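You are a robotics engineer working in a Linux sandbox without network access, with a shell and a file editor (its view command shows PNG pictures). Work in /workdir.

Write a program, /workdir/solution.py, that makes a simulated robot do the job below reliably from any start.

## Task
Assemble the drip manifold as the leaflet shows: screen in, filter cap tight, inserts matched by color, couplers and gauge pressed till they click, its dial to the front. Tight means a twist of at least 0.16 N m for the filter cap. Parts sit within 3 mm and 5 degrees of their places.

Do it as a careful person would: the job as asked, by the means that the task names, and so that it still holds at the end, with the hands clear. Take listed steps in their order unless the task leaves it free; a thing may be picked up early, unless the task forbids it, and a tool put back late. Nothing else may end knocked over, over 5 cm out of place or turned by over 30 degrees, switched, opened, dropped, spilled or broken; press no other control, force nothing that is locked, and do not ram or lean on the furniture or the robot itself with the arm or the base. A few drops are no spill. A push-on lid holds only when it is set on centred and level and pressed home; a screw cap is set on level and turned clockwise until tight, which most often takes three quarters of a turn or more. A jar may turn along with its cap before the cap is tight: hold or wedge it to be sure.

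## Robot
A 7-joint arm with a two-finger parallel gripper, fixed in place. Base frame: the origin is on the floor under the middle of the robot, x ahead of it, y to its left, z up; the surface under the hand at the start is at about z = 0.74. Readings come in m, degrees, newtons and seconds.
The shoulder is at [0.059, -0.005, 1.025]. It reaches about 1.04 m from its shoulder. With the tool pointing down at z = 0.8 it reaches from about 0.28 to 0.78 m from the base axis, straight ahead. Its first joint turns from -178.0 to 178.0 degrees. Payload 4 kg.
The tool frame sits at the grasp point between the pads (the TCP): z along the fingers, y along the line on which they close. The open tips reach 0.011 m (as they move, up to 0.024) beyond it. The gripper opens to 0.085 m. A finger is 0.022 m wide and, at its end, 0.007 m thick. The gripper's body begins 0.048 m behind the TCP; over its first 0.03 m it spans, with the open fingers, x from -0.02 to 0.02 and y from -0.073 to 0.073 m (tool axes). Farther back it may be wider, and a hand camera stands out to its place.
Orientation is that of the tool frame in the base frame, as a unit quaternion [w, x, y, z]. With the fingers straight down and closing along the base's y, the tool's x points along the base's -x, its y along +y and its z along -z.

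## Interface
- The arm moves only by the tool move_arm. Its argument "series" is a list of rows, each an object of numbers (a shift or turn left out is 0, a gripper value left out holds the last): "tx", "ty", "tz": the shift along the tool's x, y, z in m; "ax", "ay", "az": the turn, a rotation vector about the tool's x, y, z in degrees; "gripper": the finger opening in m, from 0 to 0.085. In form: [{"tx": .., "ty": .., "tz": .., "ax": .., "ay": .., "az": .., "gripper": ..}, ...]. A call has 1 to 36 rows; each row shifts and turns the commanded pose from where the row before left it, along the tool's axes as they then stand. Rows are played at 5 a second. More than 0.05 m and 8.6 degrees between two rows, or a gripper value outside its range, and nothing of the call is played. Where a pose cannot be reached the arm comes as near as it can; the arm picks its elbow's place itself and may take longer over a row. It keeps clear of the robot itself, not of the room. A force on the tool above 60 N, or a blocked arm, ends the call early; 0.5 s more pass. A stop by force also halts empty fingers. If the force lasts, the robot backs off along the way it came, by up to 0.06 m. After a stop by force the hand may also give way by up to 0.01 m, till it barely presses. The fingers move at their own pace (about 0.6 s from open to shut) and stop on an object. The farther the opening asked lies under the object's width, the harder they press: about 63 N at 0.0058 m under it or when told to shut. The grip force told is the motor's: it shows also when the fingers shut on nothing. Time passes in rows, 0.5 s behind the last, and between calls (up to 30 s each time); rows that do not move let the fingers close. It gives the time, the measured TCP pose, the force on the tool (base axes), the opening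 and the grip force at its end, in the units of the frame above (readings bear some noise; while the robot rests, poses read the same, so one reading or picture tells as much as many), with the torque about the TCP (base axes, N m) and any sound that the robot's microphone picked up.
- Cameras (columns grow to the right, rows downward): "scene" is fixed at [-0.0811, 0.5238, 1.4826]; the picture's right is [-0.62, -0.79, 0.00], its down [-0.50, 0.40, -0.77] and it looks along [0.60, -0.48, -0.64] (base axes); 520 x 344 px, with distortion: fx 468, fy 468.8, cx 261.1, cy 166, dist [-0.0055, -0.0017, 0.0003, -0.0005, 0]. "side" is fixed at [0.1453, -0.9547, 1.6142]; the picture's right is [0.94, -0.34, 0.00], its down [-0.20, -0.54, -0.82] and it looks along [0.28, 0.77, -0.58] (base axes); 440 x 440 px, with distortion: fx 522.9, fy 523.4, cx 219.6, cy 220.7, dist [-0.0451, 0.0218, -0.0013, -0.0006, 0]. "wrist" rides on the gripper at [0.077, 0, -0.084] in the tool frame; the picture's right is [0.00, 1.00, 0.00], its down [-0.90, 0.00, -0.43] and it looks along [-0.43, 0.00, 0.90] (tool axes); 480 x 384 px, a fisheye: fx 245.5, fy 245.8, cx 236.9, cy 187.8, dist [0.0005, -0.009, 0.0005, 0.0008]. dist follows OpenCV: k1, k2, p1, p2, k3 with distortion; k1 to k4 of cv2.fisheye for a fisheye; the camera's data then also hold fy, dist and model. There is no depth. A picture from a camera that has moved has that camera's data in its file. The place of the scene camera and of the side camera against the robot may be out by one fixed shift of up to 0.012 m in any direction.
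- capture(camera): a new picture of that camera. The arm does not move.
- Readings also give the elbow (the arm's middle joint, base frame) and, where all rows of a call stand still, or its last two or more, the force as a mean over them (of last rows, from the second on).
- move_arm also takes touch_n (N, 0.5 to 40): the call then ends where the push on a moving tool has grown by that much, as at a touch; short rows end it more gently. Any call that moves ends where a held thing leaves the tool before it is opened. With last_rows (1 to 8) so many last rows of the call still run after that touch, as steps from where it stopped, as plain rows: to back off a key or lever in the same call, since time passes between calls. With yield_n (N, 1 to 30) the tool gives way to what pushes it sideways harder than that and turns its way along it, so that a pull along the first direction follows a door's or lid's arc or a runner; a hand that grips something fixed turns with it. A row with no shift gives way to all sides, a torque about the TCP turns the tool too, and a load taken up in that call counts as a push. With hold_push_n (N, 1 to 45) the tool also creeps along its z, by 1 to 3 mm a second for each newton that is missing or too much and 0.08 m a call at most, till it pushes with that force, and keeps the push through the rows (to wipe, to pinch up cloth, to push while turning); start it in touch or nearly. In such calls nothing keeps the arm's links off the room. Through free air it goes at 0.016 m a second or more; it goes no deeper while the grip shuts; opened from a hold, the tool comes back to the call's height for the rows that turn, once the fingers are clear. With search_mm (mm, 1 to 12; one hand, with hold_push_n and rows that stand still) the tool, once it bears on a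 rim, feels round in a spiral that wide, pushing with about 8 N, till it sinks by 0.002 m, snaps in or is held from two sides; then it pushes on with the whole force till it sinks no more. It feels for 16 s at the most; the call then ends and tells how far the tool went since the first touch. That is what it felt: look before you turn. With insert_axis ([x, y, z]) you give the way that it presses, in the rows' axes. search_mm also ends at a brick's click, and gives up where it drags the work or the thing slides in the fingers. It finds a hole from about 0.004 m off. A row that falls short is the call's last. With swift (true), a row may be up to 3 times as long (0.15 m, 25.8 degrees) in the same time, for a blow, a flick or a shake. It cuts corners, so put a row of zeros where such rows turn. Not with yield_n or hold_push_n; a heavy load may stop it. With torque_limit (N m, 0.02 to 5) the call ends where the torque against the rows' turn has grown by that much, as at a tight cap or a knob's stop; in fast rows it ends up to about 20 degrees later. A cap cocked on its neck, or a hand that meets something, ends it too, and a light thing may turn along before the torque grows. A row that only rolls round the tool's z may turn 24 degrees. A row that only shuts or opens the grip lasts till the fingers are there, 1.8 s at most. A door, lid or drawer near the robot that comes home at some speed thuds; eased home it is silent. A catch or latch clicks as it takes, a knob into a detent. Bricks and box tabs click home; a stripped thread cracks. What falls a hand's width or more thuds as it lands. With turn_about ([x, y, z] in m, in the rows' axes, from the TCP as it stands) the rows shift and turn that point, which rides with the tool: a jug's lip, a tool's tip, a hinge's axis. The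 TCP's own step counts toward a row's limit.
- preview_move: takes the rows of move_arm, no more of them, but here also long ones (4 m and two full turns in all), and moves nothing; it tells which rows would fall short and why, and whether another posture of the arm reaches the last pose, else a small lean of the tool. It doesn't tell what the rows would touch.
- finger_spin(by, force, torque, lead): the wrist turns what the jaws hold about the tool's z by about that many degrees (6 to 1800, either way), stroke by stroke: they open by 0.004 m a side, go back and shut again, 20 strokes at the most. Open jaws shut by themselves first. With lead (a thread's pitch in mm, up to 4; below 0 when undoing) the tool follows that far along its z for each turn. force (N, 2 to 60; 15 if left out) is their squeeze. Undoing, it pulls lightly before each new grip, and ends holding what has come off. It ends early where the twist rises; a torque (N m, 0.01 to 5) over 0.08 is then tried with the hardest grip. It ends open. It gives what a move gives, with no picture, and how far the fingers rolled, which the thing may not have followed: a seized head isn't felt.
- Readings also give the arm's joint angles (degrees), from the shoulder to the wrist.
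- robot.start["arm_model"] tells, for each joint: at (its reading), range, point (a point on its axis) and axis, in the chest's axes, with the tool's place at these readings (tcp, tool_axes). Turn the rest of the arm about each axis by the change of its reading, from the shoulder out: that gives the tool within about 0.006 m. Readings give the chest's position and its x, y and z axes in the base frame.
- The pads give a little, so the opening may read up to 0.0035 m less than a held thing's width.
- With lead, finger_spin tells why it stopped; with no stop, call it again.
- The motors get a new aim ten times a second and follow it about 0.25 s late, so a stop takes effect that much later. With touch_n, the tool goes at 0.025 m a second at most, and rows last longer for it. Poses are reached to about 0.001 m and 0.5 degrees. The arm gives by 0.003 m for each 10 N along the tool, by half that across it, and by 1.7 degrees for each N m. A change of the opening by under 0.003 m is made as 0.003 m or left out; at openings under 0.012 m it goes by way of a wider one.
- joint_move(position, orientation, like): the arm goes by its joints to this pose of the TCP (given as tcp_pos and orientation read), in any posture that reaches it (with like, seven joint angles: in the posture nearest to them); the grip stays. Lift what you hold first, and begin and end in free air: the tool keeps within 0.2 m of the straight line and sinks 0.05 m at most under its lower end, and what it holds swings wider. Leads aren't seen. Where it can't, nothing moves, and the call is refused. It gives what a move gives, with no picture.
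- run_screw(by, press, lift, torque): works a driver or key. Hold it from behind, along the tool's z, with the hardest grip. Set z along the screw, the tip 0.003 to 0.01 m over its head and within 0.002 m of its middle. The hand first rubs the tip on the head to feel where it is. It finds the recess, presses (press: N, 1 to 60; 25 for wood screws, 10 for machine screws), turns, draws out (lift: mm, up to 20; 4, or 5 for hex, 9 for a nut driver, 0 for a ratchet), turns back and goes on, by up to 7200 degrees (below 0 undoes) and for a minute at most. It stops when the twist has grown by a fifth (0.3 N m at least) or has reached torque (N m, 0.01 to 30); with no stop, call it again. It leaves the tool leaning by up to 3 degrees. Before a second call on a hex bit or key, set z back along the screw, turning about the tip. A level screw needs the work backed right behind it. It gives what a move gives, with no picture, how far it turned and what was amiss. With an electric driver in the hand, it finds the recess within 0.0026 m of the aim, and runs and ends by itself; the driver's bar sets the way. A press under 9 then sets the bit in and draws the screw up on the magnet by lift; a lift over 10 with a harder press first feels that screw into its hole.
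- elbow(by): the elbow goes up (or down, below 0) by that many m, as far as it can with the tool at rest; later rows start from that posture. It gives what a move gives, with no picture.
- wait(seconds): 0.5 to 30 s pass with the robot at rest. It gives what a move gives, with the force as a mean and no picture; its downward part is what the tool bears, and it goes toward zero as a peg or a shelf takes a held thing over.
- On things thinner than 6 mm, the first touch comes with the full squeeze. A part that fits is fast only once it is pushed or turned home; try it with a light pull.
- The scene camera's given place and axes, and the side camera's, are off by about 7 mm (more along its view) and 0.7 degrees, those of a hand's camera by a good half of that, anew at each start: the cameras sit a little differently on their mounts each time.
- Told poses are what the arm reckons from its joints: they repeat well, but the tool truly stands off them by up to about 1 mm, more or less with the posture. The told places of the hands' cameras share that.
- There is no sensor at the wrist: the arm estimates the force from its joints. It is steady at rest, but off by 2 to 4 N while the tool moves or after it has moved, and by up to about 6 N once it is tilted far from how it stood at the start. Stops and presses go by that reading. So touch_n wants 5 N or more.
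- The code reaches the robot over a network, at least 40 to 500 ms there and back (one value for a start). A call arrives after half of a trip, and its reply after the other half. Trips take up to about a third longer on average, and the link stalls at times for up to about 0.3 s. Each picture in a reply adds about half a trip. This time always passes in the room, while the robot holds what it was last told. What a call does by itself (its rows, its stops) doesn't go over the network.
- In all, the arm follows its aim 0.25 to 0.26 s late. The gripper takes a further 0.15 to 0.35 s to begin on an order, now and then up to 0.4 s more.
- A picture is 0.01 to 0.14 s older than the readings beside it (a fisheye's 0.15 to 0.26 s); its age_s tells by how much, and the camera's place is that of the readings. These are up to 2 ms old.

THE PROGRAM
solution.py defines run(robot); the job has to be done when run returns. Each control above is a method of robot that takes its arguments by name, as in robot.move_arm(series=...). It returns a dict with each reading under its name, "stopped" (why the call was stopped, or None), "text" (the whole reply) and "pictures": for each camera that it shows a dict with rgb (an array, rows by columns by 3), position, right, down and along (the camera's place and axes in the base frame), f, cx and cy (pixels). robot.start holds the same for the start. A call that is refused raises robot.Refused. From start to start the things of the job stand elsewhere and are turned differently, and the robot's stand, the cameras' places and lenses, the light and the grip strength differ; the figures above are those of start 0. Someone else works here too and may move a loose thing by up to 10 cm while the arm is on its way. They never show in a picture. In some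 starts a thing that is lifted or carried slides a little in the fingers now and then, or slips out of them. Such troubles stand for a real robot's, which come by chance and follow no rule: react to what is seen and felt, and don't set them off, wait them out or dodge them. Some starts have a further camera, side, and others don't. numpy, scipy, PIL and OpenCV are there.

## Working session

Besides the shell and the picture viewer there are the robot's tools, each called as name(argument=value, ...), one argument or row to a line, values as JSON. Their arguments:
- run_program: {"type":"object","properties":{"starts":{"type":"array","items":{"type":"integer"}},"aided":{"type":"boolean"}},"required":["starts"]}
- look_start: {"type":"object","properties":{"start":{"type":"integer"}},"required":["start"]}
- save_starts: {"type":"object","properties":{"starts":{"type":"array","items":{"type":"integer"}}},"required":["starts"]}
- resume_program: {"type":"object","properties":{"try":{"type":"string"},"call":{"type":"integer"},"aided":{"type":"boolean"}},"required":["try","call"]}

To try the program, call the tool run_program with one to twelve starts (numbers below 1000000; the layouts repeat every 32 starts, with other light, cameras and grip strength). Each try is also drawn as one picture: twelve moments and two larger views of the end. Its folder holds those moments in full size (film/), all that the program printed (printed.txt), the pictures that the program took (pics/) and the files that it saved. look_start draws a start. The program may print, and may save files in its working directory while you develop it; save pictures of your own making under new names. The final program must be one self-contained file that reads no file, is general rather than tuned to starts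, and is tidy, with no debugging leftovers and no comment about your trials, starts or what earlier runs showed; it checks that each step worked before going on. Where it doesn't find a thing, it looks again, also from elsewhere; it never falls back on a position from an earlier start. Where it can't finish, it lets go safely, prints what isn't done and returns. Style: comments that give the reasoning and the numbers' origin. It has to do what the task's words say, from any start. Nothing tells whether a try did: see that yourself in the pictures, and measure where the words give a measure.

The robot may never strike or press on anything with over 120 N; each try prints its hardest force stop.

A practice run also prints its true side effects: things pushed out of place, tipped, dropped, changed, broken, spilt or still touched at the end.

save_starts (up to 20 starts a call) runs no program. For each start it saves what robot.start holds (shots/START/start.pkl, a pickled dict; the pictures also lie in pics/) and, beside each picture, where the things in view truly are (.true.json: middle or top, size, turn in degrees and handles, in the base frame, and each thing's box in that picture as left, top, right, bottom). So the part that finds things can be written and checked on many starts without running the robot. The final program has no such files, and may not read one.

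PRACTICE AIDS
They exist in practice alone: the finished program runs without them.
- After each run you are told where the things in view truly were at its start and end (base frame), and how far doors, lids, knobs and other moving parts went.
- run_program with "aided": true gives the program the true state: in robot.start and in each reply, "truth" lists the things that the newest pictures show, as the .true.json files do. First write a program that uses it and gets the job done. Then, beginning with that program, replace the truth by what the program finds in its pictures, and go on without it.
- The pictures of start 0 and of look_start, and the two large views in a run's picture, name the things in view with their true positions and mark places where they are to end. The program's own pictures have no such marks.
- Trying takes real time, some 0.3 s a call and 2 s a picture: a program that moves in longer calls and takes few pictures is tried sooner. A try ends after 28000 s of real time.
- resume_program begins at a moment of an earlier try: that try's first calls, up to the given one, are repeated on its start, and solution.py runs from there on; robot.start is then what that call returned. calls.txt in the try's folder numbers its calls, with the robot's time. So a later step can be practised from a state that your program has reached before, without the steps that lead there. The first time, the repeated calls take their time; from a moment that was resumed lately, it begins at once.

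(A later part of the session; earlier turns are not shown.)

```bash
cd /workdir && cat src/c_fit.py src/d_things.py
```

```text
# Each surface's typical colour (RGB, with the table at "ground") and the looks that it may have.
UNCOLOURED = (PLAIN, DARK, LIGHT)
PAINTS = dict(
    ground=((140, 130, 112), UNCOLOURED), wood=((120, 95, 65), UNCOLOURED), plate=((92, 90, 88), UNCOLOURED),
    grey=((115, 112, 115), UNCOLOURED), mesh=((125, 120, 120), UNCOLOURED), screw=((88, 68, 40), UNCOLOURED),
    white=((205, 195, 190), (LIGHT, PLAIN)), black=((45, 43, 43), (DARK,)), hole=((35, 33, 33), (DARK,)),
    yellow=((205, 160, 25), (YELLOW,)), yellow_foot=((170, 130, 30), (YELLOW,)), orange=((150, 68, 25), (ORANGE,)),
    brass=((135, 90, 18), (YELLOW,)), brass_hole=((60, 35, 5), (YELLOW, DARK)),
    red=((160, 42, 38), (RED,)), green=((35, 125, 50), (GREEN,)), blue=((45, 75, 165), (BLUE,)))
PAINT = {name: i for i, name in enumerate(PAINTS)}
PAINT_LOOKS = np.array([[look in looks for look in range(8)] for _, looks in PAINTS.values()])
# Brightness counts less, as shading changes it too; then red against green, and yellow against blue.
OPPONENT = np.array([[0.25, 0.25, 0.25], [0.71, -0.71, 0.0], [0.41, 0.41, -0.82]], np.float32)
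PAINT_COLOURS = np.array([rgb for rgb, _ in PAINTS.values()], np.float32) @ OPPONENT.T


def frame_along(axis):
    """Axes whose z is `axis`; x is level where that decides anything."""
    z = unit(axis)
    x = unit(np.cross(UP, z)) if abs(z[2]) < 0.99 else unit(np.cross(Y, z))
    return np.column_stack([x, np.cross(z, x), z])


class Block:
    """An obstacle: a box (three half sizes) or a cylinder about its own z (radius and half length)."""

    def __init__(self, R, centre, half):
        self.R, self.centre, self.half = R, np.asarray(centre, float), np.asarray(half, float)

    def distance(self, points):
        """From each point to its surface; below 0 inside."""
        x, y, z = np.abs(self.R.T @ (points - self.centre).T)
        beyond = [a - b for a, b in zip((x, y, z) if len(self.half) == 3 else (np.sqrt(x * x + y * y), z), self.half)]
        return np.sqrt(sum(np.maximum(a, 0) ** 2 for a in beyond)) + np.minimum(functools.reduce(np.maximum, beyond), 0)


class Solid:
    """A turned shape. Its profile lists (radius, height, paint of the stretch that starts there) in mm."""

    def __init__(self, profile, at=(0, 0, 0), axis=UP):
        self.r = np.array([p[0] for p in profile]) / 1000
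        self.h = np.array([p[1] for p in profile]) / 1000
        self.paint = np.array([PAINT[p[2]] for p in profile[:-1]])
        self.at, self.axes = np.array(at) / 1000, frame_along(axis)

    def block(self, R, p):
        """The cylinder that encloses it, for a thing with the pose R, p."""
        middle = self.at + self.axes[:, 2] * (self.h.max() + self.h.min()) / 2
        return Block(R @ self.axes, p + R @ middle, [self.r.max(), np.ptp(self.h) / 2])

    def cast(self, eye, rays):
        """Distance to the first surface along each ray (inf for a miss), and that surface's paint."""
        o, d = (eye - self.at) @ self.axes, (rays @ self.axes)[:, None, :]
        r, h, dr, dh = self.r[:-1], self.h[:-1], np.diff(self.r), np.diff(self.h)
        flat = np.abs(dh) < 1e-6
        with np.errstate(all="ignore"):
            slope = dr / np.where(flat, 1.0, dh)
            base, grow = r + slope * (o[2] - h), slope * d[..., 2]
            a = d[..., 0] ** 2 + d[..., 1] ** 2 - grow ** 2
            b = o[0] * d[..., 0] + o[1] * d[..., 1] - base * grow
            root = np.sqrt(b * b - a * (o[0] ** 2 + o[1] ** 2 - base ** 2))
            t = np.where(flat, (h - o[2]) / d[..., 2], np.stack([(-b - root) / a, (-b + root) / a]))
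            radius = np.hypot(o[0] + t * d[..., 0], o[1] + t * d[..., 1])
            share = np.where(flat, (radius - r) / dr, (o[2] + t * d[..., 2] - h) / dh)
            t = np.where((share >= 0) & (share <= 1) & (t > 0), t, np.inf).min(0)
        return t.min(1), self.paint[t.argmin(1)]

    def lines(self, eye, spacing):
        """Points and tangents on all rims and on the lines where the sides turn away from the eye."""
        o = (eye - self.at) @ self.axes
        points, tangents = [], []
        for r, h in zip(self.r, self.h):
            a = np.linspace(0, 2 * math.pi, int(2 * math.pi * r / spacing), endpoint=False)
            points.append(np.column_stack([r * np.cos(a), r * np.sin(a), np.full_like(a, h)]))
            tangents.append(np.column_stack([-np.sin(a), np.cos(a), 0 * a]))
        for r, h, dr, dh in zip(self.r, self.h, np.diff(self.r), np.diff(self.h)):
            cosine = (r + dr / dh * (o[2] - h)) / math.hypot(o[0], o[1]) if abs(dh) > 1e-6 else 2.0
            count = int(math.hypot(dr, dh) / spacing)
            for sign in (-1, 1) if abs(cosine) < 1 and count else ():
                a = math.atan2(o[1], o[0]) + sign * math.acos(cosine)
                out, share = np.array([math.cos(a), math.sin(a), 0.0]), (np.arange(count)[:, None] + 0.5) / count
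                points.append((r + dr * share) * out + (h + dh * share) * UP)
                tangents.append(np.tile(unit(dr * out + dh * UP), (count, 1)))
        return np.vstack(points) @ self.axes.T + self.at, np.vstack(tangents) @ self.axes.T


class Shape:
    """A thing made of turned shapes, seen against a `ground` paint."""

    def __init__(self, solids, ground="ground"):
        self.solids, self.ground = solids, PAINT[ground]
        self.skin = np.vstack([s.lines(s.at + s.axes[:, 0], 0.005)[0] for s in solids])

    def cast(self, eye, rays):
        depth, paint = np.full(len(rays), np.inf), np.full(len(rays), self.ground)
        for solid in self.solids:
            t, p = solid.cast(eye, rays)
            depth, paint = np.minimum(t, depth), np.where(t < depth, p, paint)
        return depth, paint

    def paints(self, view, R, p, pixels):
        return self.cast((view.eye - p) @ R, view.rays(pixels) @ R)[1]

    def render(self, view, R, p):
        """The pixels that it covers (of a grid of about 28 by 28), their paints and the area of one grid cell."""
        corners = view.project(self.skin @ R.T + p)
        low, high = corners.min(0), corners.max(0)
        step = max(0.7, math.sqrt(np.prod(high - low)) / 28)
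        pixels = np.stack(np.meshgrid(*(np.arange(a + step / 2, b, step) for a, b in zip(low, high))), -1).reshape(-1, 2)
        paints = self.paints(view, R, p, pixels)
        return pixels[paints != self.ground], paints[paints != self.ground], step * step

    def match(self, view, R, p):
        """How well the picture's colours bear it out (0 to 1); 0 if less than half of it is in view."""
        pixels, paints, _ = self.render(view, R, p)
        shown = view.shows(pixels)
        if shown.sum() <= 0.5 * len(shown):
            return 0.0
        pixels, paints = pixels[shown], paints[shown]
        right = PAINT_LOOKS[paints, view.at(view.looks, pixels)]
        # Every paint has to be right, a small one nearly as much as a large one.
        kinds, counts = np.unique(paints, return_counts=True)
        shares = [0.1 + 0.9 * right[paints == kind].mean() for kind in kinds]
        return float(np.exp(np.average(np.log(shares), weights=np.sqrt(counts))))

    def outline(self, view, R, p):
        """The visible borders between paints: points (own frame), pixels, normals and the step in colour."""
        eye = (view.eye - p) @ R
        parts = [s.lines(eye, 2.0 * np.linalg.norm(eye - s.at) / view.f[0]) for s in self.solids]
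        points, tangents = np.vstack([a for a, _ in parts]), np.vstack([b for _, b in parts])
        pixels = view.project(points @ R.T + p)
        along = view.project((points + 1e-4 * tangents) @ R.T + p) - pixels
        normals = along[:, ::-1] * [1, -1] / np.maximum(np.linalg.norm(along, axis=1), 1e-9)[:, None]
        distance = np.linalg.norm(points - eye, axis=1)
        keep = view.shows(pixels) & (self.cast(eye, (points - eye) / distance[:, None])[0] > distance - 5e-4)
        points, pixels, normals = points[keep], pixels[keep], normals[keep]
        # A border counts where the paints differ right at it and each lasts for 1.5 px, the width of the blur.
        far_in, near_in, near_out, far_out = (self.paints(view, R, p, pixels + k * normals) for k in (-1.5, -0.15, 0.15, 1.5))
        step = PAINT_COLOURS[far_out] - PAINT_COLOURS[far_in]
        keep = (far_in == near_in) & (far_out == near_out) & (np.linalg.norm(step, axis=1) > 15)
        return points[keep], pixels[keep], normals[keep], step[keep]


def sample(image, pixels):
    pixels = np.asarray(pixels, np.float32)
    flat = pixels.reshape(-1, 1, 2) if pixels.ndim == 2 else pixels
    out = cv2.remap(image, flat[..., 0], flat[..., 1], cv2.INTER_CUBIC, borderMode=cv2.BORDER_REPLICATE)
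    return out.reshape(pixels.shape[:-1] + image.shape[2:])


def find_edges(view, pixels, normals, step, reach):
    """Offset of the expected colour step along each normal (px), and its contrast as a share of the typical one."""
    if not len(pixels):
        return np.zeros(0), np.zeros(0)
    offsets = np.arange(-reach - 1.5, reach + 1.51, 0.5)
    size = np.linalg.norm(step, axis=1)
    colours = sample(view.opponent, pixels[:, None] + offsets[:, None] * normals[:, None])
    profile = np.einsum("nkc,nc->nk", colours, step / size[:, None] ** 2)
    # In the hand's shadow all steps are smaller: scale by the brighter side, against the typical table.
    profile *= np.clip(PAINT_COLOURS[0, 0] / np.maximum(colours[..., 0].max(1), 1.0), 0.7, 2.5)[:, None]
    rise, offsets = profile[:, 4:] - profile[:, :-4], offsets[2:-2]
    best = 1 + np.argmax(rise[:, 1:-1] * np.exp(-0.5 * (offsets[1:-1] / reach) ** 2), axis=1)
    before, peak, after = (rise[np.arange(len(rise)), best + k] for k in (-1, 0, 1))
    bend = np.minimum(before - 2 * peak + after, -1e-6)
    between = 0.5 * (before - after) / bend
    return offsets[best] + 0.5 * np.clip(between, -1, 1), np.where(np.abs(between) <= 1, np.maximum(peak, 0), 0)


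def fit_edges(sights, x, spread, reaches=(8, 5, 3, 2, 2)):
    """Least squares of outlines against the pictures' edges, starting at x and held to it within `spread`.

    sights(x) lists (shape, view, axes, position). Returns x and the share of the outlines that lies on an edge."""
    start, x, spread = np.array(x, float), np.array(x, float), np.array(spread, float)
    agree = 0.0
    for reach in reaches:
        found = []
        for shape, view, R, p in sights(x):
            points, pixels, normals, step = shape.outline(view, R, p)
            offset, contrast = find_edges(view, pixels, normals, step, reach)
            found.append((points, normals, pixels + offset[:, None] * normals, contrast))
        contrast = np.concatenate([f[3] for f in found])
        if len(contrast) < 8:
            return x, 0.0

        def misses(y):
            return np.concatenate([((view.project(points @ R.T + p) - edge) * normals).sum(1)
                                   for (_, view, R, p), (points, normals, edge, _) in zip(sights(y), found)])

        miss = misses(x)
        J = np.column_stack([(misses(x + 0.01 * d) - miss) / 0.01 for d in np.diag(spread)])
        move, left = np.zeros(len(x)), miss
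        for tolerance in (reach, reach / 2, reach / 4, reach / 4):
            weight = np.minimum(contrast / 0.4, 1) ** 2 / (1 + (left / tolerance) ** 2) ** 2
            move = -np.linalg.solve(J.T @ (J * weight[:, None]) + np.eye(len(x)), J.T @ (weight * miss) + (x - start) / spread)
            left = miss + J @ move
        x = x + move * spread
        agree = float(np.mean((np.abs(left) < 1.0) & (contrast > 0.12)))
    return x, agree


def cylinder(radius, low, high, paint):
    return [(0, low, paint), (radius, low, paint), (radius, high, paint), (0, high, paint)]


def above(height, profile):
    """The stretch of a profile that stands out of a hole which is this deep."""
    kept = [point for point in profile if point[1] > height]
    radius, _, paint = profile[-len(kept) - 1]
    return Solid([(radius, height, paint)] + kept)


class Rest:
    """A way to lie: the tilt, the height of the part's middle (mm), what shows of it, and whether its turn matters."""

    def __init__(self, tilt, height, shape, turns=False):
        self.R, self.height, self.shape, self.turns = turn(X, tilt), height / 1000, shape, turns


class Kind:
    """A sort of part. Its frame has the origin at the foot and z toward the top. Sizes come in mm.

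    proud: what shows of it in its port. keys: the paints that it is spotted by. width: across the grip.
    hold: where on the axis the pads bear. mouth, seat, home: the foot's height over the table where it meets
    its port, where it rests in it loosely, and where it ends."""

    def __init__(self, name, solids, proud, keys, length, width, hold, mouth, seat, home):
        self.name, self.shape, self.keys = name, Shape(solids), keys
        self.length, self.width, self.hold = length / 1000, width / 1000, hold / 1000
        self.mouth, self.seat, self.home = mouth / 1000, seat / 1000, home / 1000
        self.standing, self.lying = Rest(0, length / 2, self.shape), Rest(-90, width / 2, self.shape, turns=True)
        self.in_port = Rest(0, seat + length / 2, Shape(proud or solids, "plate"))
        self.in_holder, self.rests = None, [self.standing, self.lying]


# The profiles were measured in close-ups from several sides, the depths by touch.
SCREEN_PROFILE = [
    (0, 0, "yellow_foot"), (11, 0, "yellow_foot"), (12.5, 2, "yellow_foot"), (12.5, 7.8, "yellow_foot"), (12.1, 7.8, "mesh"),
    (12.1, 61.2, "yellow"), (12.9, 61.2, "yellow"), (12.9, 67.4, "yellow"), (11, 70, "yellow"), (0, 70, "")]
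SCREEN = Kind("filter screen", [Solid(SCREEN_PROFILE)], [above(46, SCREEN_PROFILE)], ["yellow"],
              length=70, width=26, hold=62, mouth=78, seat=32, home=32)
CAP = Kind("filter cap", [Solid([
    (0, 0, "black"), (24, 0, "black"), (23.9, 30.3, "black"), (22.1, 37.5, "black"), (20.8, 40.7, "black"), (14, 44, "black"),
    (0, 44, "")])], None, ["black"], length=44, width=48, hold=20, mouth=78, seat=72.8, home=64)
COUPLER = Kind("hose coupler", [Solid([
    (0, 18, "orange"), (12.5, 18, "orange"), (12.5, 0, "orange"), (16.9, 0, "orange"), (16.9, 24.5, "black"),
    (15.3, 24.5, "black"), (15.3, 37.1, "black"), (12.4, 40.8, "black"), (3.8, 41.8, "black"), (3.8, 46.6, "black"),
    (4.7, 48.9, "black"), (3.5, 56.1, "black"), (0, 56.1, "")])],
    None, ["orange"], length=56, width=33.5, hold=16, mouth=92, seat=59.5, home=58)
for sort in (SCREEN, CAP):
    sort.rests.append(Rest(180, 500 * sort.length, sort.shape))

# The gauge's dial faces its own -y, so that it sits on the manifold with the manifold's axes.
GAUGE_TOP = [
    Solid([(0, -10, "black"), (20.8, -10, "black"), (20.8, 10, "black"), (18.1, 10.1, "white"), (0, 10.1, "")], (0, 0, 50.2), -Y),
    Solid([(6, 16, "brass"), (9.4, 16, "brass"), (9.4, 23, "brass"), (5, 23, "black"), (5, 30, "")])]
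GAUGE = Kind("pressure gauge", GAUGE_TOP + [Solid(cylinder(6.3, 0, 16, "brass"))], GAUGE_TOP, ["white", "black"],
             length=71, width=42, hold=50, mouth=68, seat=53, home=52)
# The holder is 22 mm high; the gauge stands 6 mm over the table in it and the inserts 5 mm.
GAUGE.in_holder, GAUGE.lying = Rest(0, 6 + 35.5, Shape(GAUGE_TOP, "wood"), turns=True), Rest(-90, 10, GAUGE.shape, turns=True)
GAUGE.rests, GAUGE.in_port.turns = [GAUGE.in_holder, GAUGE.lying, Rest(90, 10, GAUGE.shape, turns=True)], True


def insert(c):
    profile = [(0, 0, c), (5.5, 0, c), (6.9, 2, c), (6.9, 29.8, c), (5.5, 32, c), (1.75, 32, "hole"), (0, 32, "")]
    kind = Kind(c + " insert", [Solid(profile)], [above(17.5, profile)], [c],
                length=32, width=14, hold=26, mouth=78, seat=60, home=60)
    kind.in_holder = Rest(0, 5 + 16, Shape([above(17, profile)], "wood"))
    kind.rests.insert(0, kind.in_holder)
    return kind


INSERTS = {colour: insert(colour) for colour in ("red", "green", "blue")}

# The manifold's frame: origin on the table under the plate's middle, x from the filter to the outlets, -y to the front.
INLET_X, FILTER_X, GAUGE_X, OUTLETS_X, COLLAR_HEIGHT = -0.187, -0.125, -0.045, (0.03, 0.095, 0.16), 0.055


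def manifold_solids(colours):
    solids = [
        Solid([(24, 10, "grey"), (24, 64, "grey"), (20, 64, "grey"), (20, 78, "grey"), (14.5, 78, "hole"),
               (14.5, 32, "hole"), (0, 32, "")], 1000 * FILTER_X * X),
        Solid([(11.8, 38, "brass"), (11.8, 68, "brass"), (7, 68, "brass_hole"), (7, 48, "brass_hole"), (0, 48, "")],
              1000 * GAUGE_X * X),
        Solid([(12.5, -175, "grey"), (12.5, -140, "")], (0, 0, 32.5), X),
        Solid([(12.5, -110, "grey"), (12.5, 195, "")], (0, 0, 32.5), X),
        Solid(cylinder(17, -199.7, -174, "brass"), (0, 0, 32.5), X)]
    for x, c in zip(OUTLETS_X, colours):
        solids.append(Solid(cylinder(17.9, 49, 58, c), 1000 * x * X))
        solids.append(Solid([(12, 58, "grey"), (12, 75.8, "grey"), (10.5, 77.3, "grey"), (7.2, 77.3, "hole"), (7.2, 60, "hole"),
                             (0, 60, "")], 1000 * x * X))
    return solids + [Solid([(3.5, 10.6, "screw"), (0, 10.6, "")], (x, y, 0)) for x in (-189.6, 189.6) for y in (-35, 35)]


def prism(outline, half_x, spacing=0.007):
    """Points throughout a four-cornered (y, z) outline in mm that is drawn out along x."""
    a, b, c, d = np.array(outline) / 1000
    x = np.array(half_x if np.ndim(half_x) else (-half_x, half_x)) / 1000
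    counts = [2 + int(size / spacing) for size in (np.linalg.norm(b - a), np.linalg.norm(d - a), x[1] - x[0])]
    s, t, u = np.meshgrid(*(np.linspace(0, 1, n) for n in counts))
    surface = (s % 1 == 0) | (t % 1 == 0) | (u % 1 == 0)
    s, t, u = (w[surface][:, None] for w in (s, t, u))
    return np.hstack([x[0] + u * (x[1] - x[0]), (1 - t) * (a + s * (b - a)) + t * (d + s * (c - d))])


def fingertip(opening):
    """How far the tips reach past the TCP: the fingers swing on 57.5 mm links (11 mm open, 24 mm shut)."""
    return math.sqrt(0.0575 ** 2 - (opening / 2 - 0.0057) ** 2) - 0.033


def fingers(opening):
    """Convex point sets (tool frame) for each finger's pad, knuckle and two links, and for the palm."""
    y, z = 500 * opening, 1000 * fingertip(opening)
    one = [prism([(y, z), (y + 7, z), (y + 13, z - 38), (y, z - 38)], 11, 0.005),
           prism([(y + 2, z - 37), (y + 31, z - 43), (y + 31, z - 57), (y + 2, z - 52)], 13.5),
           prism([(y + 1, z - 41), (y + 14, z - 41), (20, -81), (6, -75)], 19.5),
           prism([(y + 19, z - 45), (y + 32, z - 47), (69, -92), (55, -90)], 19.5)]
    return one + [points * [1, -1, 1] for points in one] + [prism([(-40, -64), (40, -64), (40, -90), (-40, -90)], 30, 0.01)]


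# Behind the fingers, as the fixed cameras show it: the gripper's base and wrist, the hand camera,
# the housing above that camera, and a small box opposite.
HAND_BODY = np.vstack([
    prism([(-38, -88), (38, -88), (42, -330), (-42, -330)], 42, 0.016),
    prism([(-15, -74), (15, -74), (15, -112), (-15, -112)], (62, 104), 0.01),
    prism([(-48, -130), (48, -130), (48, -175), (-48, -175)], (40, 88), 0.014),
    prism([(-22, -84), (22, -84), (22, -132), (-22, -132)], (-63, -40), 0.01)])


class Part:
    """A loose part as it rests: the place of its middle and its turn about the vertical."""

    def __init__(self, kind, rest, middle, yaw=0.0):
        self.kind, self.rest, self.middle, self.yaw, self.score = kind, rest, np.array(middle, float), yaw, 0.0
        self.R = turn(UP, yaw) @ rest.R
        self.p = self.middle - self.R[:, 2] * kind.length / 2

    def moved(self, dx, dy, dz=0.0, yaw=0.0):
        return Part(self.kind, self.rest, self.middle + [dx, dy, dz], self.yaw + yaw)

    def sight(self, view):
        return self.rest.shape, view, self.R, self.p

    def match(self, view):
        return self.rest.shape.match(view, self.R, self.p)

    def blocks(self):
        return [solid.block(self.R, self.p) for solid in self.kind.shape.solids]


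class Manifold:
    """The manifold's pose, the order of its collars' colours and the parts that are on it."""

    def __init__(self, p, yaw, colours):
        self.p, self.yaw, self.colours = np.array(p, float), yaw, colours
        self.R = turn(UP, yaw)
        self.shape = Shape(manifold_solids(colours), "plate")

    def point(self, x, y, z):
        return self.p + self.R @ [x, y, z]

    def add(self, kind, x):
        for solid in kind.shape.solids:
            placed = copy.copy(solid)
            placed.at = solid.at + [x, 0, kind.home]
            self.shape.solids.append(placed)

    def blocks(self):
        plate = Block(self.R, self.point(0, 0, 0.005), [0.21, 0.05, 0.006])
        return [plate] + [solid.block(self.R, self.p) for solid in self.shape.solids if solid.r.max() > 0.005]
```

```bash
cd /workdir && cat src/e_see.py src/f_move.py
```

```text
def rough_manifold(view, table):
    """The manifold to about 2 cm from one picture: three collars in an evenly spaced row, brass at one end."""
    def places(look, height):
        found = [(view.on_level(centre, table + height), area) for centre, area in view.blobs(look)]
        # From 40 mm2, as half of a collar is hidden by its outlet, to a little over a whole collar.
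        return [p for p, area in found if 4e-5 < area * (np.linalg.norm(p - view.eye) / view.f[0]) ** 2 < 1.6e-3]

    collars = {colour: places(PAINTS[colour][1][0], COLLAR_HEIGHT) for colour in INSERTS}
    brass, pitch = places(YELLOW, COLLAR_HEIGHT), OUTLETS_X[1] - OUTLETS_X[0]
    best, least = None, 0.04
    for colours in itertools.permutations(collars):
        for first, middle, last in itertools.product(*(collars[c] for c in colours)):
            along = unit(last - first + 1e-9)
            miss = np.linalg.norm(middle - along * pitch - first) + np.linalg.norm(middle + along * pitch - last)
            for x in (GAUGE_X, INLET_X):
                expected = middle + along * (x - OUTLETS_X[1])
                miss += min([np.linalg.norm(p - expected) for p in brass] + [0.09]) / 4
            if miss < least:
                origin = (first + middle + last) / 3 - along * OUTLETS_X[1] - COLLAR_HEIGHT * UP
                best, least = (origin, bearing(along), colours), miss
    return best and Manifold(*best)


def calibrate(manifold, views, mount, reaches):
    """Fits the manifold's pose and the hand camera's mount together. Returns both and the edges' agreement."""
    def sights(x):
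        for view in views:
            view.remount(x[4:])
        return [(manifold.shape, view, turn(UP, x[3]), x[:3]) for view in views]

    # The mount is told to within about 4 mm and 0.4 degrees.
    spread = [0.01, 0.01, 0.005, 2.0] + [0.004] * 3 + [0.007] * 3
    x, agree = fit_edges(sights, np.r_[manifold.p, manifold.yaw, mount], spread, reaches)
    sights(x)
    return Manifold(x[:3], x[3], manifold.colours), x[4:], agree


def port_shift(manifold, x, view):
    """How far this picture shows a port off its known place: the told pose errs by a millimetre with the posture."""
    pivot = manifold.point(x, 0, 0.07)

    def sights(y):
        R = cv2.Rodrigues(y[3:])[0]
        return [(manifold.shape, view, R @ manifold.R, pivot + y[:3] + R @ (manifold.p - pivot))]

    y, agree = fit_edges(sights, np.zeros(6), [0.001] * 3 + [0.002] * 3, (4, 3, 2, 2))
    return y[:3] if agree > 0.35 else np.zeros(3)


def refine(part, views, reaches, across=0.004, up=0.0005):
    """The part's place fitted to these pictures; its score joins the match of colours and of edges."""
    spread = [across, across, up, 10.0 if part.rest.turns else 1e-3]
    x, agree = fit_edges(lambda x: [part.moved(*x).sight(view) for view in views], np.zeros(4), spread, reaches)
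    part = part.moved(*x)
    part.score = agree * np.mean([part.match(view) for view in views])
    return part


def spot(kind, view, table, plausible):
    """Guesses for parts of this kind: each patch of a key colour, tried in every way that it can lie."""
    found = []
    for key, centre, area in [(PAINT[key], *blob) for key in kind.keys for blob in view.blobs(PAINTS[key][1][0])]:
        ground = view.on_level(centre, table + kind.width / 2)
        # The patch covers between a tenth of the part's cross-section and a little more than its side.
        size = area * (np.linalg.norm(ground - view.eye) / view.f[0]) ** 2
        if not (plausible(ground) and 0.1 * kind.width ** 2 < size < 1.6 * kind.width * kind.length):
            continue
        for rest in kind.rests:
            guesses = []
            for yaw in range(0, 360, 20) if rest.turns else [0]:
                level = table + rest.height
                part = Part(kind, rest, view.on_level(centre, level), yaw)
                pixels, paints, cell = rest.shape.render(view, part.R, part.p)
                pixels = pixels[paints == key]
                if 0.4 * area < len(pixels) * cell < 2.5 * area:
                    part = part.moved(*(part.middle - view.on_level(pixels.mean(0), level)))
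                    guesses.append((part.match(view), part))
            match, part = max(guesses, key=lambda guess: guess[0], default=(0, None))
            if match > 0.55:
                found.append(refine(part, [view], (4, 2, 2)))
    return [part for part in found if part.score > 0.3]


def detect(kinds, views, table, plausible, taken):
    """The best supported parts, at most one for each entry of `kinds`, outside the `taken` blocks."""
    guesses = [part for kind in dict.fromkeys(kinds) for view in views for part in spot(kind, view, table, plausible)]
    tried, ranked = [], []
    for guess in sorted(guesses, key=lambda part: -part.score):
        if any(guess.rest is other.rest and np.abs(guess.p - other.p).max() < 0.006 and abs(wrap(guess.yaw - other.yaw)) < 30
               for other in tried):
            continue
        tried.append(guess)
        # Two pictures have to agree, which a print on the leaflet or a wrong way of lying can't bring about.
        showing = sorted((view for view in views if view.faces(guess.middle)), key=lambda view: -guess.match(view))
        if len(showing) >= 2:
            part = refine(guess, showing[:2], (3, 2, 2))
            # Rivals for one spot are ranked by all pictures. The usual way to stand wins a near tie,
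            # as a cap looks much the same either way up.
            rank = part.score / 2 + np.mean([part.match(view) for view in showing]) + 0.06 * (part.rest is part.kind.rests[0])
            ranked.append((rank, part))
    wanted, taken, found = list(kinds), list(taken), []
    for _, part in sorted(ranked, key=lambda entry: -entry[0]):
        if part.kind in wanted and part.score > 0.35 and all(block.distance(part.middle) > 0.003 for block in taken):
            wanted.remove(part.kind)
            taken += part.blocks()
            found.append(part)
    return found


def find_leaflet(views, manifold):
    """The leaflet as blocks: an A3 sheet that leans back by 27 degrees, sought behind the manifold."""
    width, height, lean = 0.42, 0.297, turn(X, -27)
    rim = np.array([(s * width / 2, 0, t * height, s, 0, 0) for s in (-1, 1) for t in np.linspace(0.05, 0.95, 10)]
                   + [(s * width / 2, 0, t * height, 0, 0, 2 * t - 1) for t in (0, 1) for s in np.linspace(-0.9, 0.9, 12)])
    inside, outside = ((rim[:, :3] + k * rim[:, 3:]) @ lean.T for k in (-0.008, 0.012))
    papers = [cv2.GaussianBlur(np.clip(0.5 * view.shade - 3 * view.warmth, 0, 0.5), (0, 0), 1.5) for view in views]

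    def contrast(poses):
        total = np.zeros(len(poses))
        R = np.array([manifold.R @ turn(UP, yaw) for yaw in poses[:, 2]])
        foot = manifold.p + poses[:, :2] @ manifold.R[:, :2].T
        for view, paper in zip(views, papers):
            a, b = (view.project(np.einsum("nij,kj->nki", R, points) + foot[:, None]) for points in (inside, outside))
            total += ((view.at(paper, a) - view.at(paper, b)) * (view.shows(a) & view.shows(b))).sum(1)
        best = np.argmax(total)
        return poses[best], R[best], foot[best]

    def grid(centre, halves, steps):
        return np.array(list(itertools.product(*(np.arange(c - h, c + h + s / 2, s) for c, h, s in zip(centre, halves, steps)))))

    rough = contrast(grid((0.05, 0.22, 0), (0.25, 0.15, 30), (0.0125, 0.0125, 3)))[0]
    _, R, foot = contrast(grid(rough, (0.015, 0.015, 3), (0.003, 0.003, 1)))
    # 10 mm are added all round for the error of this search; the prop behind the sheet is 0.19 m deep.
    sheet = Block(R @ lean, foot + R @ lean @ [0, 0, height / 2], [width / 2 + 0.01, 0.012, height / 2 + 0.01])
    return [sheet, Block(R, foot + R @ [0, 0.13, 0.06], [width / 2 + 0.01, 0.07, 0.06])]


def find_hose(views, manifold):
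    """The coil of hose as a block (0.33 m across, 0.085 m high): the ring that most pictures show as green."""
    steps = np.arange(-0.8, 0.8, 0.01)
    cells = np.stack([*np.meshgrid(steps, steps), np.full((len(steps),) * 2, 0.05)], -1) + manifold.p
    green = np.zeros(cells.shape[:2], np.float32)
    for view in views:
        pixels = view.project(cells)
        green += view.shows(pixels) & (view.at(view.looks, pixels) == GREEN)
    ring = np.abs(np.hypot(*np.mgrid[-17:18, -17:18]) - 14) < 2.5
    votes = cv2.filter2D(green, -1, (ring / ring.sum()).astype(np.float32), borderType=cv2.BORDER_CONSTANT)
    best = np.unravel_index(np.argmax(votes), votes.shape)
    return [Block(np.eye(3), cells[best] - 0.007 * UP, [0.175, 0.045])] if votes[best] > 0.3 else []


TABLE = 0.74
LOOSE_HEIGHT = 0.08  # no loose part stands higher; they may be moved at any time, so all travel stays above
TRAVEL_GAP = 0.015
TOUCH = 8.0  # N; the force reading is off by up to 4 N in motion


class Trouble(Exception):
    """A step went otherwise than planned."""


def layer(top):
    """Everything below this height, as an obstacle."""
    return Block(np.eye(3), [0, 0, top - 1], [3, 3, 1])


@functools.lru_cache(maxsize=None)
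def hand_points(millimetres):
    return np.vstack(fingers(millimetres / 1000) + [HAND_BODY])


def gaps(points, blocks):
    """The least distance from the points to each block; a thinned set will do for the far ones."""
    rough = [block.distance(points[::23]).min() for block in blocks]
    return np.array([block.distance(points).min() if gap < 0.07 else gap for block, gap in zip(blocks, rough)])


class Arm:
    """The robot's controls in the base frame, with the latest readings."""

    def __init__(self, robot):
        self.robot, self.kinematics, self.mount = robot, Kinematics(robot.start), np.zeros(6)
        self.load = np.zeros((0, 3))  # points on what the fingers hold, in the tool frame
        self.read(robot.start)

    def read(self, reply):
        self.p, self.q = np.array(reply["tcp_pos"]), np.array(reply["joint angles"])
        self.R = Rotation.from_quat(np.roll(reply["orientation"], -1)).as_matrix()
        self.opening = min(max(reply["opening"], 0.0), 0.085)
        return reply

    def body(self):
        return np.vstack([hand_points(round(1000 * self.opening)), self.load])

    def view(self, picture):
        view = View(picture, self.mount)
        # The fingers' model is good to 2 mm, which is 5 px at their distance.
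        view.cover([points @ view.tool.T + view.tcp for points in fingers(self.opening)], 4)
        return view

    def look(self):
        self.read(self.robot.wait(seconds=0.5))  # the picture is up to 0.26 s old
        return self.view(self.robot.capture(camera="wrist")["pictures"]["wrist"])

    def grip(self, opening):
        self.read(self.robot.move_arm(series=[{"gripper": float(np.clip(opening, 0, 0.085))}, {"tz": 0.0}]))

    def glide(self, p, R=None, touch=None):
        """In a straight line to this pose. Returns why it stopped early, if it did."""
        twist = rotvec(self.R.T @ (self.R if R is None else R))
        step = 0.005 if touch else 0.025
        count = max(math.ceil(np.linalg.norm(p - self.p) / step), math.ceil(np.degrees(np.linalg.norm(twist)) / 6), 1)
        count, rows = min(count, 35), []
        for i in range(count):
            shift = (p - self.p) / count @ self.R @ cv2.Rodrigues(twist * i / count)[0]
            rows.append(dict(zip(("tx", "ty", "tz", "ax", "ay", "az"), map(float, [*shift, *np.degrees(twist / count)]))))
        guard = {"touch_n": touch} if touch else {}
        return self.read(self.robot.move_arm(series=rows + [{"tz": 0.0}], **guard))["stopped"]

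    def push(self, force, axis=None, search=None):
        """Presses along the tool (or this axis) and eases off again. Returns whether something clicked."""
        how = {"search_mm": search} if search else {}
        along = {} if axis is None else {"insert_axis": (axis @ self.R).tolist()}
        replies = [self.robot.move_arm(series=[{"tz": 0.0}] * 10, hold_push_n=force, **along, **how),
                   self.robot.move_arm(series=[{"tz": 0.0}] * 6, hold_push_n=3, **along)]
        self.read(replies[-1])
        return any("snap" in reply["text"] for reply in replies)

    def raised(self, p, R, height):
        """The pose lifted to this height and drawn toward the shoulder until it can be reached, with its joints."""
        p, inward = np.array([p[0], p[1], height]), -heading(bearing(p - self.kinematics.shoulder))
        for shift in np.arange(0, 0.25, 0.02):
            q = self.kinematics.posture(p + shift * inward, R)
            if q is not None:
                return p + shift * inward, R, q
        return None

    def least_gap(self, postures, blocks):
        """The hand's least distance from the blocks while the joints turn evenly from posture to posture."""
        body, least = self.body(), np.inf
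        for a, b in zip(postures, postures[1:]):
            for q in np.linspace(a, b, 2 + int(np.abs(b - a).max() / 2.5)):
                p, R = self.kinematics.forward(q)[:2]
                least = min(least, gaps(body @ R.T + p, blocks).min())
        return least

    def travel(self, p, R, blocks):
        """By the joints to a pose in free air, over the lowest way that stays clear of the blocks."""
        goal = self.kinematics.posture(p, R)
        if goal is None or self.least_gap([goal, goal], blocks) < TRAVEL_GAP / 2:
            raise Trouble("a pose is out of reach")
        needed = min(TRAVEL_GAP, *(self.least_gap([q, q], blocks) for q in (self.q, goal))) - 0.003
        for height in min(self.p[2], p[2]) + np.arange(0, 0.45, 0.025):
            way = [self.raised(*end, height) for end in ((self.p, self.R), (p, R)) if end[0][2] < height - 0.01]
            way.append((p, R, goal))
            if None not in way and self.least_gap([self.q] + [q for _, _, q in way], blocks) > needed:
                break
        else:
            raise Trouble("no free way")
        for p, R, q in way:
            orientation = np.roll(Rotation.from_matrix(R).as_quat(), 1)
            reply = self.read(self.robot.joint_move(position=p.tolist(), orientation=orientation.tolist(), like=q.tolist()))
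            if reply["stopped"]:
                raise Trouble(reply["stopped"])
```

```bash
cd /workdir && cat src/g_plan.py
```

```text
class Bench:
    """What stands on the table, as far as it has been seen."""

    def __init__(self, manifold, fixtures):
        self.manifold, self.fixtures, self.table = manifold, fixtures, manifold.p[2]
        self.parts, self.holder = [], []

    def blocks(self, but=None):
        loose = [block for part in self.parts if part is not but for block in part.blocks()]
        return self.manifold.blocks() + self.fixtures + self.holder + loose

    def travel_blocks(self):
        return self.blocks() + [layer(self.table + LOOSE_HEIGHT)]

    def plausible(self, point):
        return np.linalg.norm(point - self.manifold.p) < 0.7 and all(block.distance(point) > 0 for block in self.fixtures)

    def update(self, kinds, views):
        """Takes the loose parts from these pictures. Those that they don't account for stay where they were known."""
        found = detect(kinds, views, self.table, self.plausible, self.manifold.blocks() + self.fixtures)
        for old in sorted(self.parts, key=lambda part: sum(view.faces(part.middle) for view in views)):
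            if (sum(part.kind is old.kind for part in found) < kinds.count(old.kind)
                    and all(np.linalg.norm(part.middle - old.middle) > 0.02 for part in found)):
                found.append(old)
        self.parts = found
        # The holder, 190 by 50 by 22 mm, has the gauge 72 mm from its middle and the inserts in a row before the dial.
        held = [part for part in found if part.rest is part.kind.in_holder]
        for gauge in [part for part in held if part.kind is GAUGE]:
            row = -0.03 * gauge.R[:, 1]
            row = row + sum(part.p - gauge.p for part in held if unit(row) @ unit(part.p - gauge.p + 1e-9) > 0.97)
            centre = np.array([*gauge.p[:2], self.table + 0.011]) + 0.072 * heading(bearing(row))
            self.holder = [Block(turn(UP, bearing(row)), centre, [0.097, 0.027, 0.011])]

    def port_poses(self, kind, x):
        """The axes and foot of a part in its port. A small part may be let go 7 mm deep, to slide in by itself."""
        foot = self.manifold.point(x, 0, max(kind.seat, kind.mouth - 0.007) if kind.width < 0.02 else kind.seat)
        return [(self.manifold.R @ turn(UP, yaw), foot) for yaw in ([0] if kind is GAUGE else range(0, 360, 15))]

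    def table_poses(self, kind, rest):
        """The same on the freest spot in front of the manifold. A part lies along it, so the wrist can lean either way."""
        spots = [self.manifold.point(x, y, rest.height) for x in np.arange(-0.14, 0.15, 0.02) for y in (-0.11, -0.125, -0.14)]
        spot = max(spots, key=lambda spot: min(min(block.distance(spot) for block in self.blocks()), 0.075)
                   - 0.03 * np.linalg.norm(spot - self.manifold.p))
        turns = [self.manifold.R @ turn(UP, yaw) @ rest.R @ turn(UP, spin)
                 for yaw in ((90, -90) if rest.turns else [0]) for spin in range(0, 360, 180 if kind is GAUGE else 15)]
        return [(R, spot - R[:, 2] * kind.length / 2) for R in turns]


class Grasp:
    """A part's axes and foot in the tool frame."""

    def __init__(self, kind, R, p):
        self.kind, self.R, self.p = kind, R, p
        self.lean = math.degrees(math.acos(np.clip(-R[2, 2], -1, 1)))
        self.points = kind.shape.skin @ R.T + p

    def tool(self, R, p):
        """The TCP and the tool's axes that give the part the axes R and the foot p."""
        return p - R @ self.R.T @ self.p, R @ self.R.T

    def moved(self, x):
        """Shifted by x[:3] and turned by the rotation vector x[3:] about the spot where the pads bear."""
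        pivot, R = self.p + self.kind.hold * self.R[:, 2], cv2.Rodrigues(np.array(x[3:], float))[0]
        return Grasp(self.kind, R @ self.R, pivot + x[:3] + R @ (self.p - pivot))


# Where a part may bear on the pads: across them and back from their tips (m), and what that costs against a deep,
# central hold. A leaning hand needs the pads' corners for thin parts, or the tips would meet the table.
PADS = [(0, 0.009, 0), (0, 0.006, 0.4), (0.005, 0.005, 1), (-0.005, 0.005, 1), (0.007, 0.003, 2), (-0.007, 0.003, 2)]
PLAY = 0.016  # how much wider than a part the fingers come


def hover(p, R, body, blocks):
    """The lowest place straight above p from where the hand can travel."""
    for rise in np.arange(0, 0.3, 0.005):
        if gaps(body @ R.T + p + rise * UP, blocks).min() >= TRAVEL_GAP:
            break
    return p + rise * UP


def slant_cost(R):
    """Grows as the tool leaves the vertical, and faster as its jaws leave the level."""
    tilt, roll = math.degrees(math.acos(np.clip(-R[2, 2], -1, 1))), math.degrees(math.asin(min(abs(R[2, 1]), 1)))
    return (tilt / 32) ** 2 + (roll / 12) ** 2 if tilt < 63 and roll < 31 else np.inf


class Planner:
    """Chooses how to hold a part, so that the hand can come straight down both where it is and where it goes."""

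    def __init__(self, kinematics, bench):
        self.kinematics, self.bench = kinematics, bench

    def pose_cost(self, p, R, kind, blocks):
        """How crowded and how awkward a pose is; inf where it can't be taken."""
        points = np.vstack([hand_points(round(1000 * w)) for w in (kind.width, kind.width + PLAY)]) @ R.T + p
        lowest = points[:, 2].min() - self.bench.table
        # The hand also has to get there from the height at which it travels with the part.
        top = p + UP * max(0.05, LOOSE_HEIGHT + TRAVEL_GAP - lowest + 0.02)
        if lowest < 0.0015 or not self.kinematics.reaches(top, R) or (room := gaps(points, blocks)).min() < 0.0015:
            return np.inf
        low, high = self.kinematics.posture(p, R), self.kinematics.posture(top, R)
        if low is None or high is None or np.abs(high - low).max() > 45:
            return np.inf
        crowding = np.sum((np.maximum(0.012 - room, 0) / 0.005) ** 2)
        return crowding + (low[6] / 200) ** 2 + (low[4] / 80) ** 2 + abs(low[2]) / 80

    def best_place(self, grasp, poses):
        """The cost and the best one of these poses for a part that is held so."""
        best, blocks = (np.inf, None), self.bench.blocks()
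        for R, p in sorted(poses, key=lambda pose: slant_cost(grasp.tool(*pose)[1])):
            tcp, tool = grasp.tool(R, p)
            if slant_cost(tool) < best[0]:
                cost = slant_cost(tool) + self.pose_cost(tcp, tool, grasp.kind, blocks)
                best = min(best, (cost, (R, p)), key=lambda option: option[0])
        return best

    def best_grasp(self, part, poses=None):
        """The best grasp for taking the part to one of these poses, or (without them) for a straight hold. May be None."""
        kind, options = part.kind, []
        # The jaws close across the part's axis. The gauge is taken by its rim, which squares its dial to the hand.
        for side in (90, -90) if kind is GAUGE else range(0, 360, 15):
            for lean in range(-180, 180, 10) if poses else [0]:
                R = hand(side, lean).T
                # A part that is set in at a slant has to be gripped anew before it is pressed or turned.
                cost = slant_cost(part.R @ R.T) + (1.5 if lean else 0)
                for across, bite, extra in PADS if cost < np.inf else ():
                    grasp = Grasp(kind, R, np.array([across, 0, fingertip(kind.width) - bite]) - kind.hold * R[:, 2])
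                    options.append((cost + extra, (side if kind is GAUGE else 0, lean, across, bite), grasp))
        least, best, places, blocks = np.inf, None, {}, self.bench.blocks(but=part)
        opened = hand_points(round(1000 * (kind.width + PLAY)))
        for cost, key, grasp in sorted(options, key=lambda option: option[0]):
            if cost + places.get(key, 0) >= least:
                continue
            p, R = grasp.tool(part.R, part.p)
            cost += self.pose_cost(p, R, kind, blocks)
            if cost >= least or any(gaps(opened @ R.T + p + dz * UP, part.blocks()).min() < 0.002 for dz in (0, 0.01, 0.02)):
                continue
            if key not in places:
                places[key] = self.best_place(grasp, poses)[0] if poses else 0
            if cost + places[key] < least:
                least, best = cost + places[key], grasp
        return best
```

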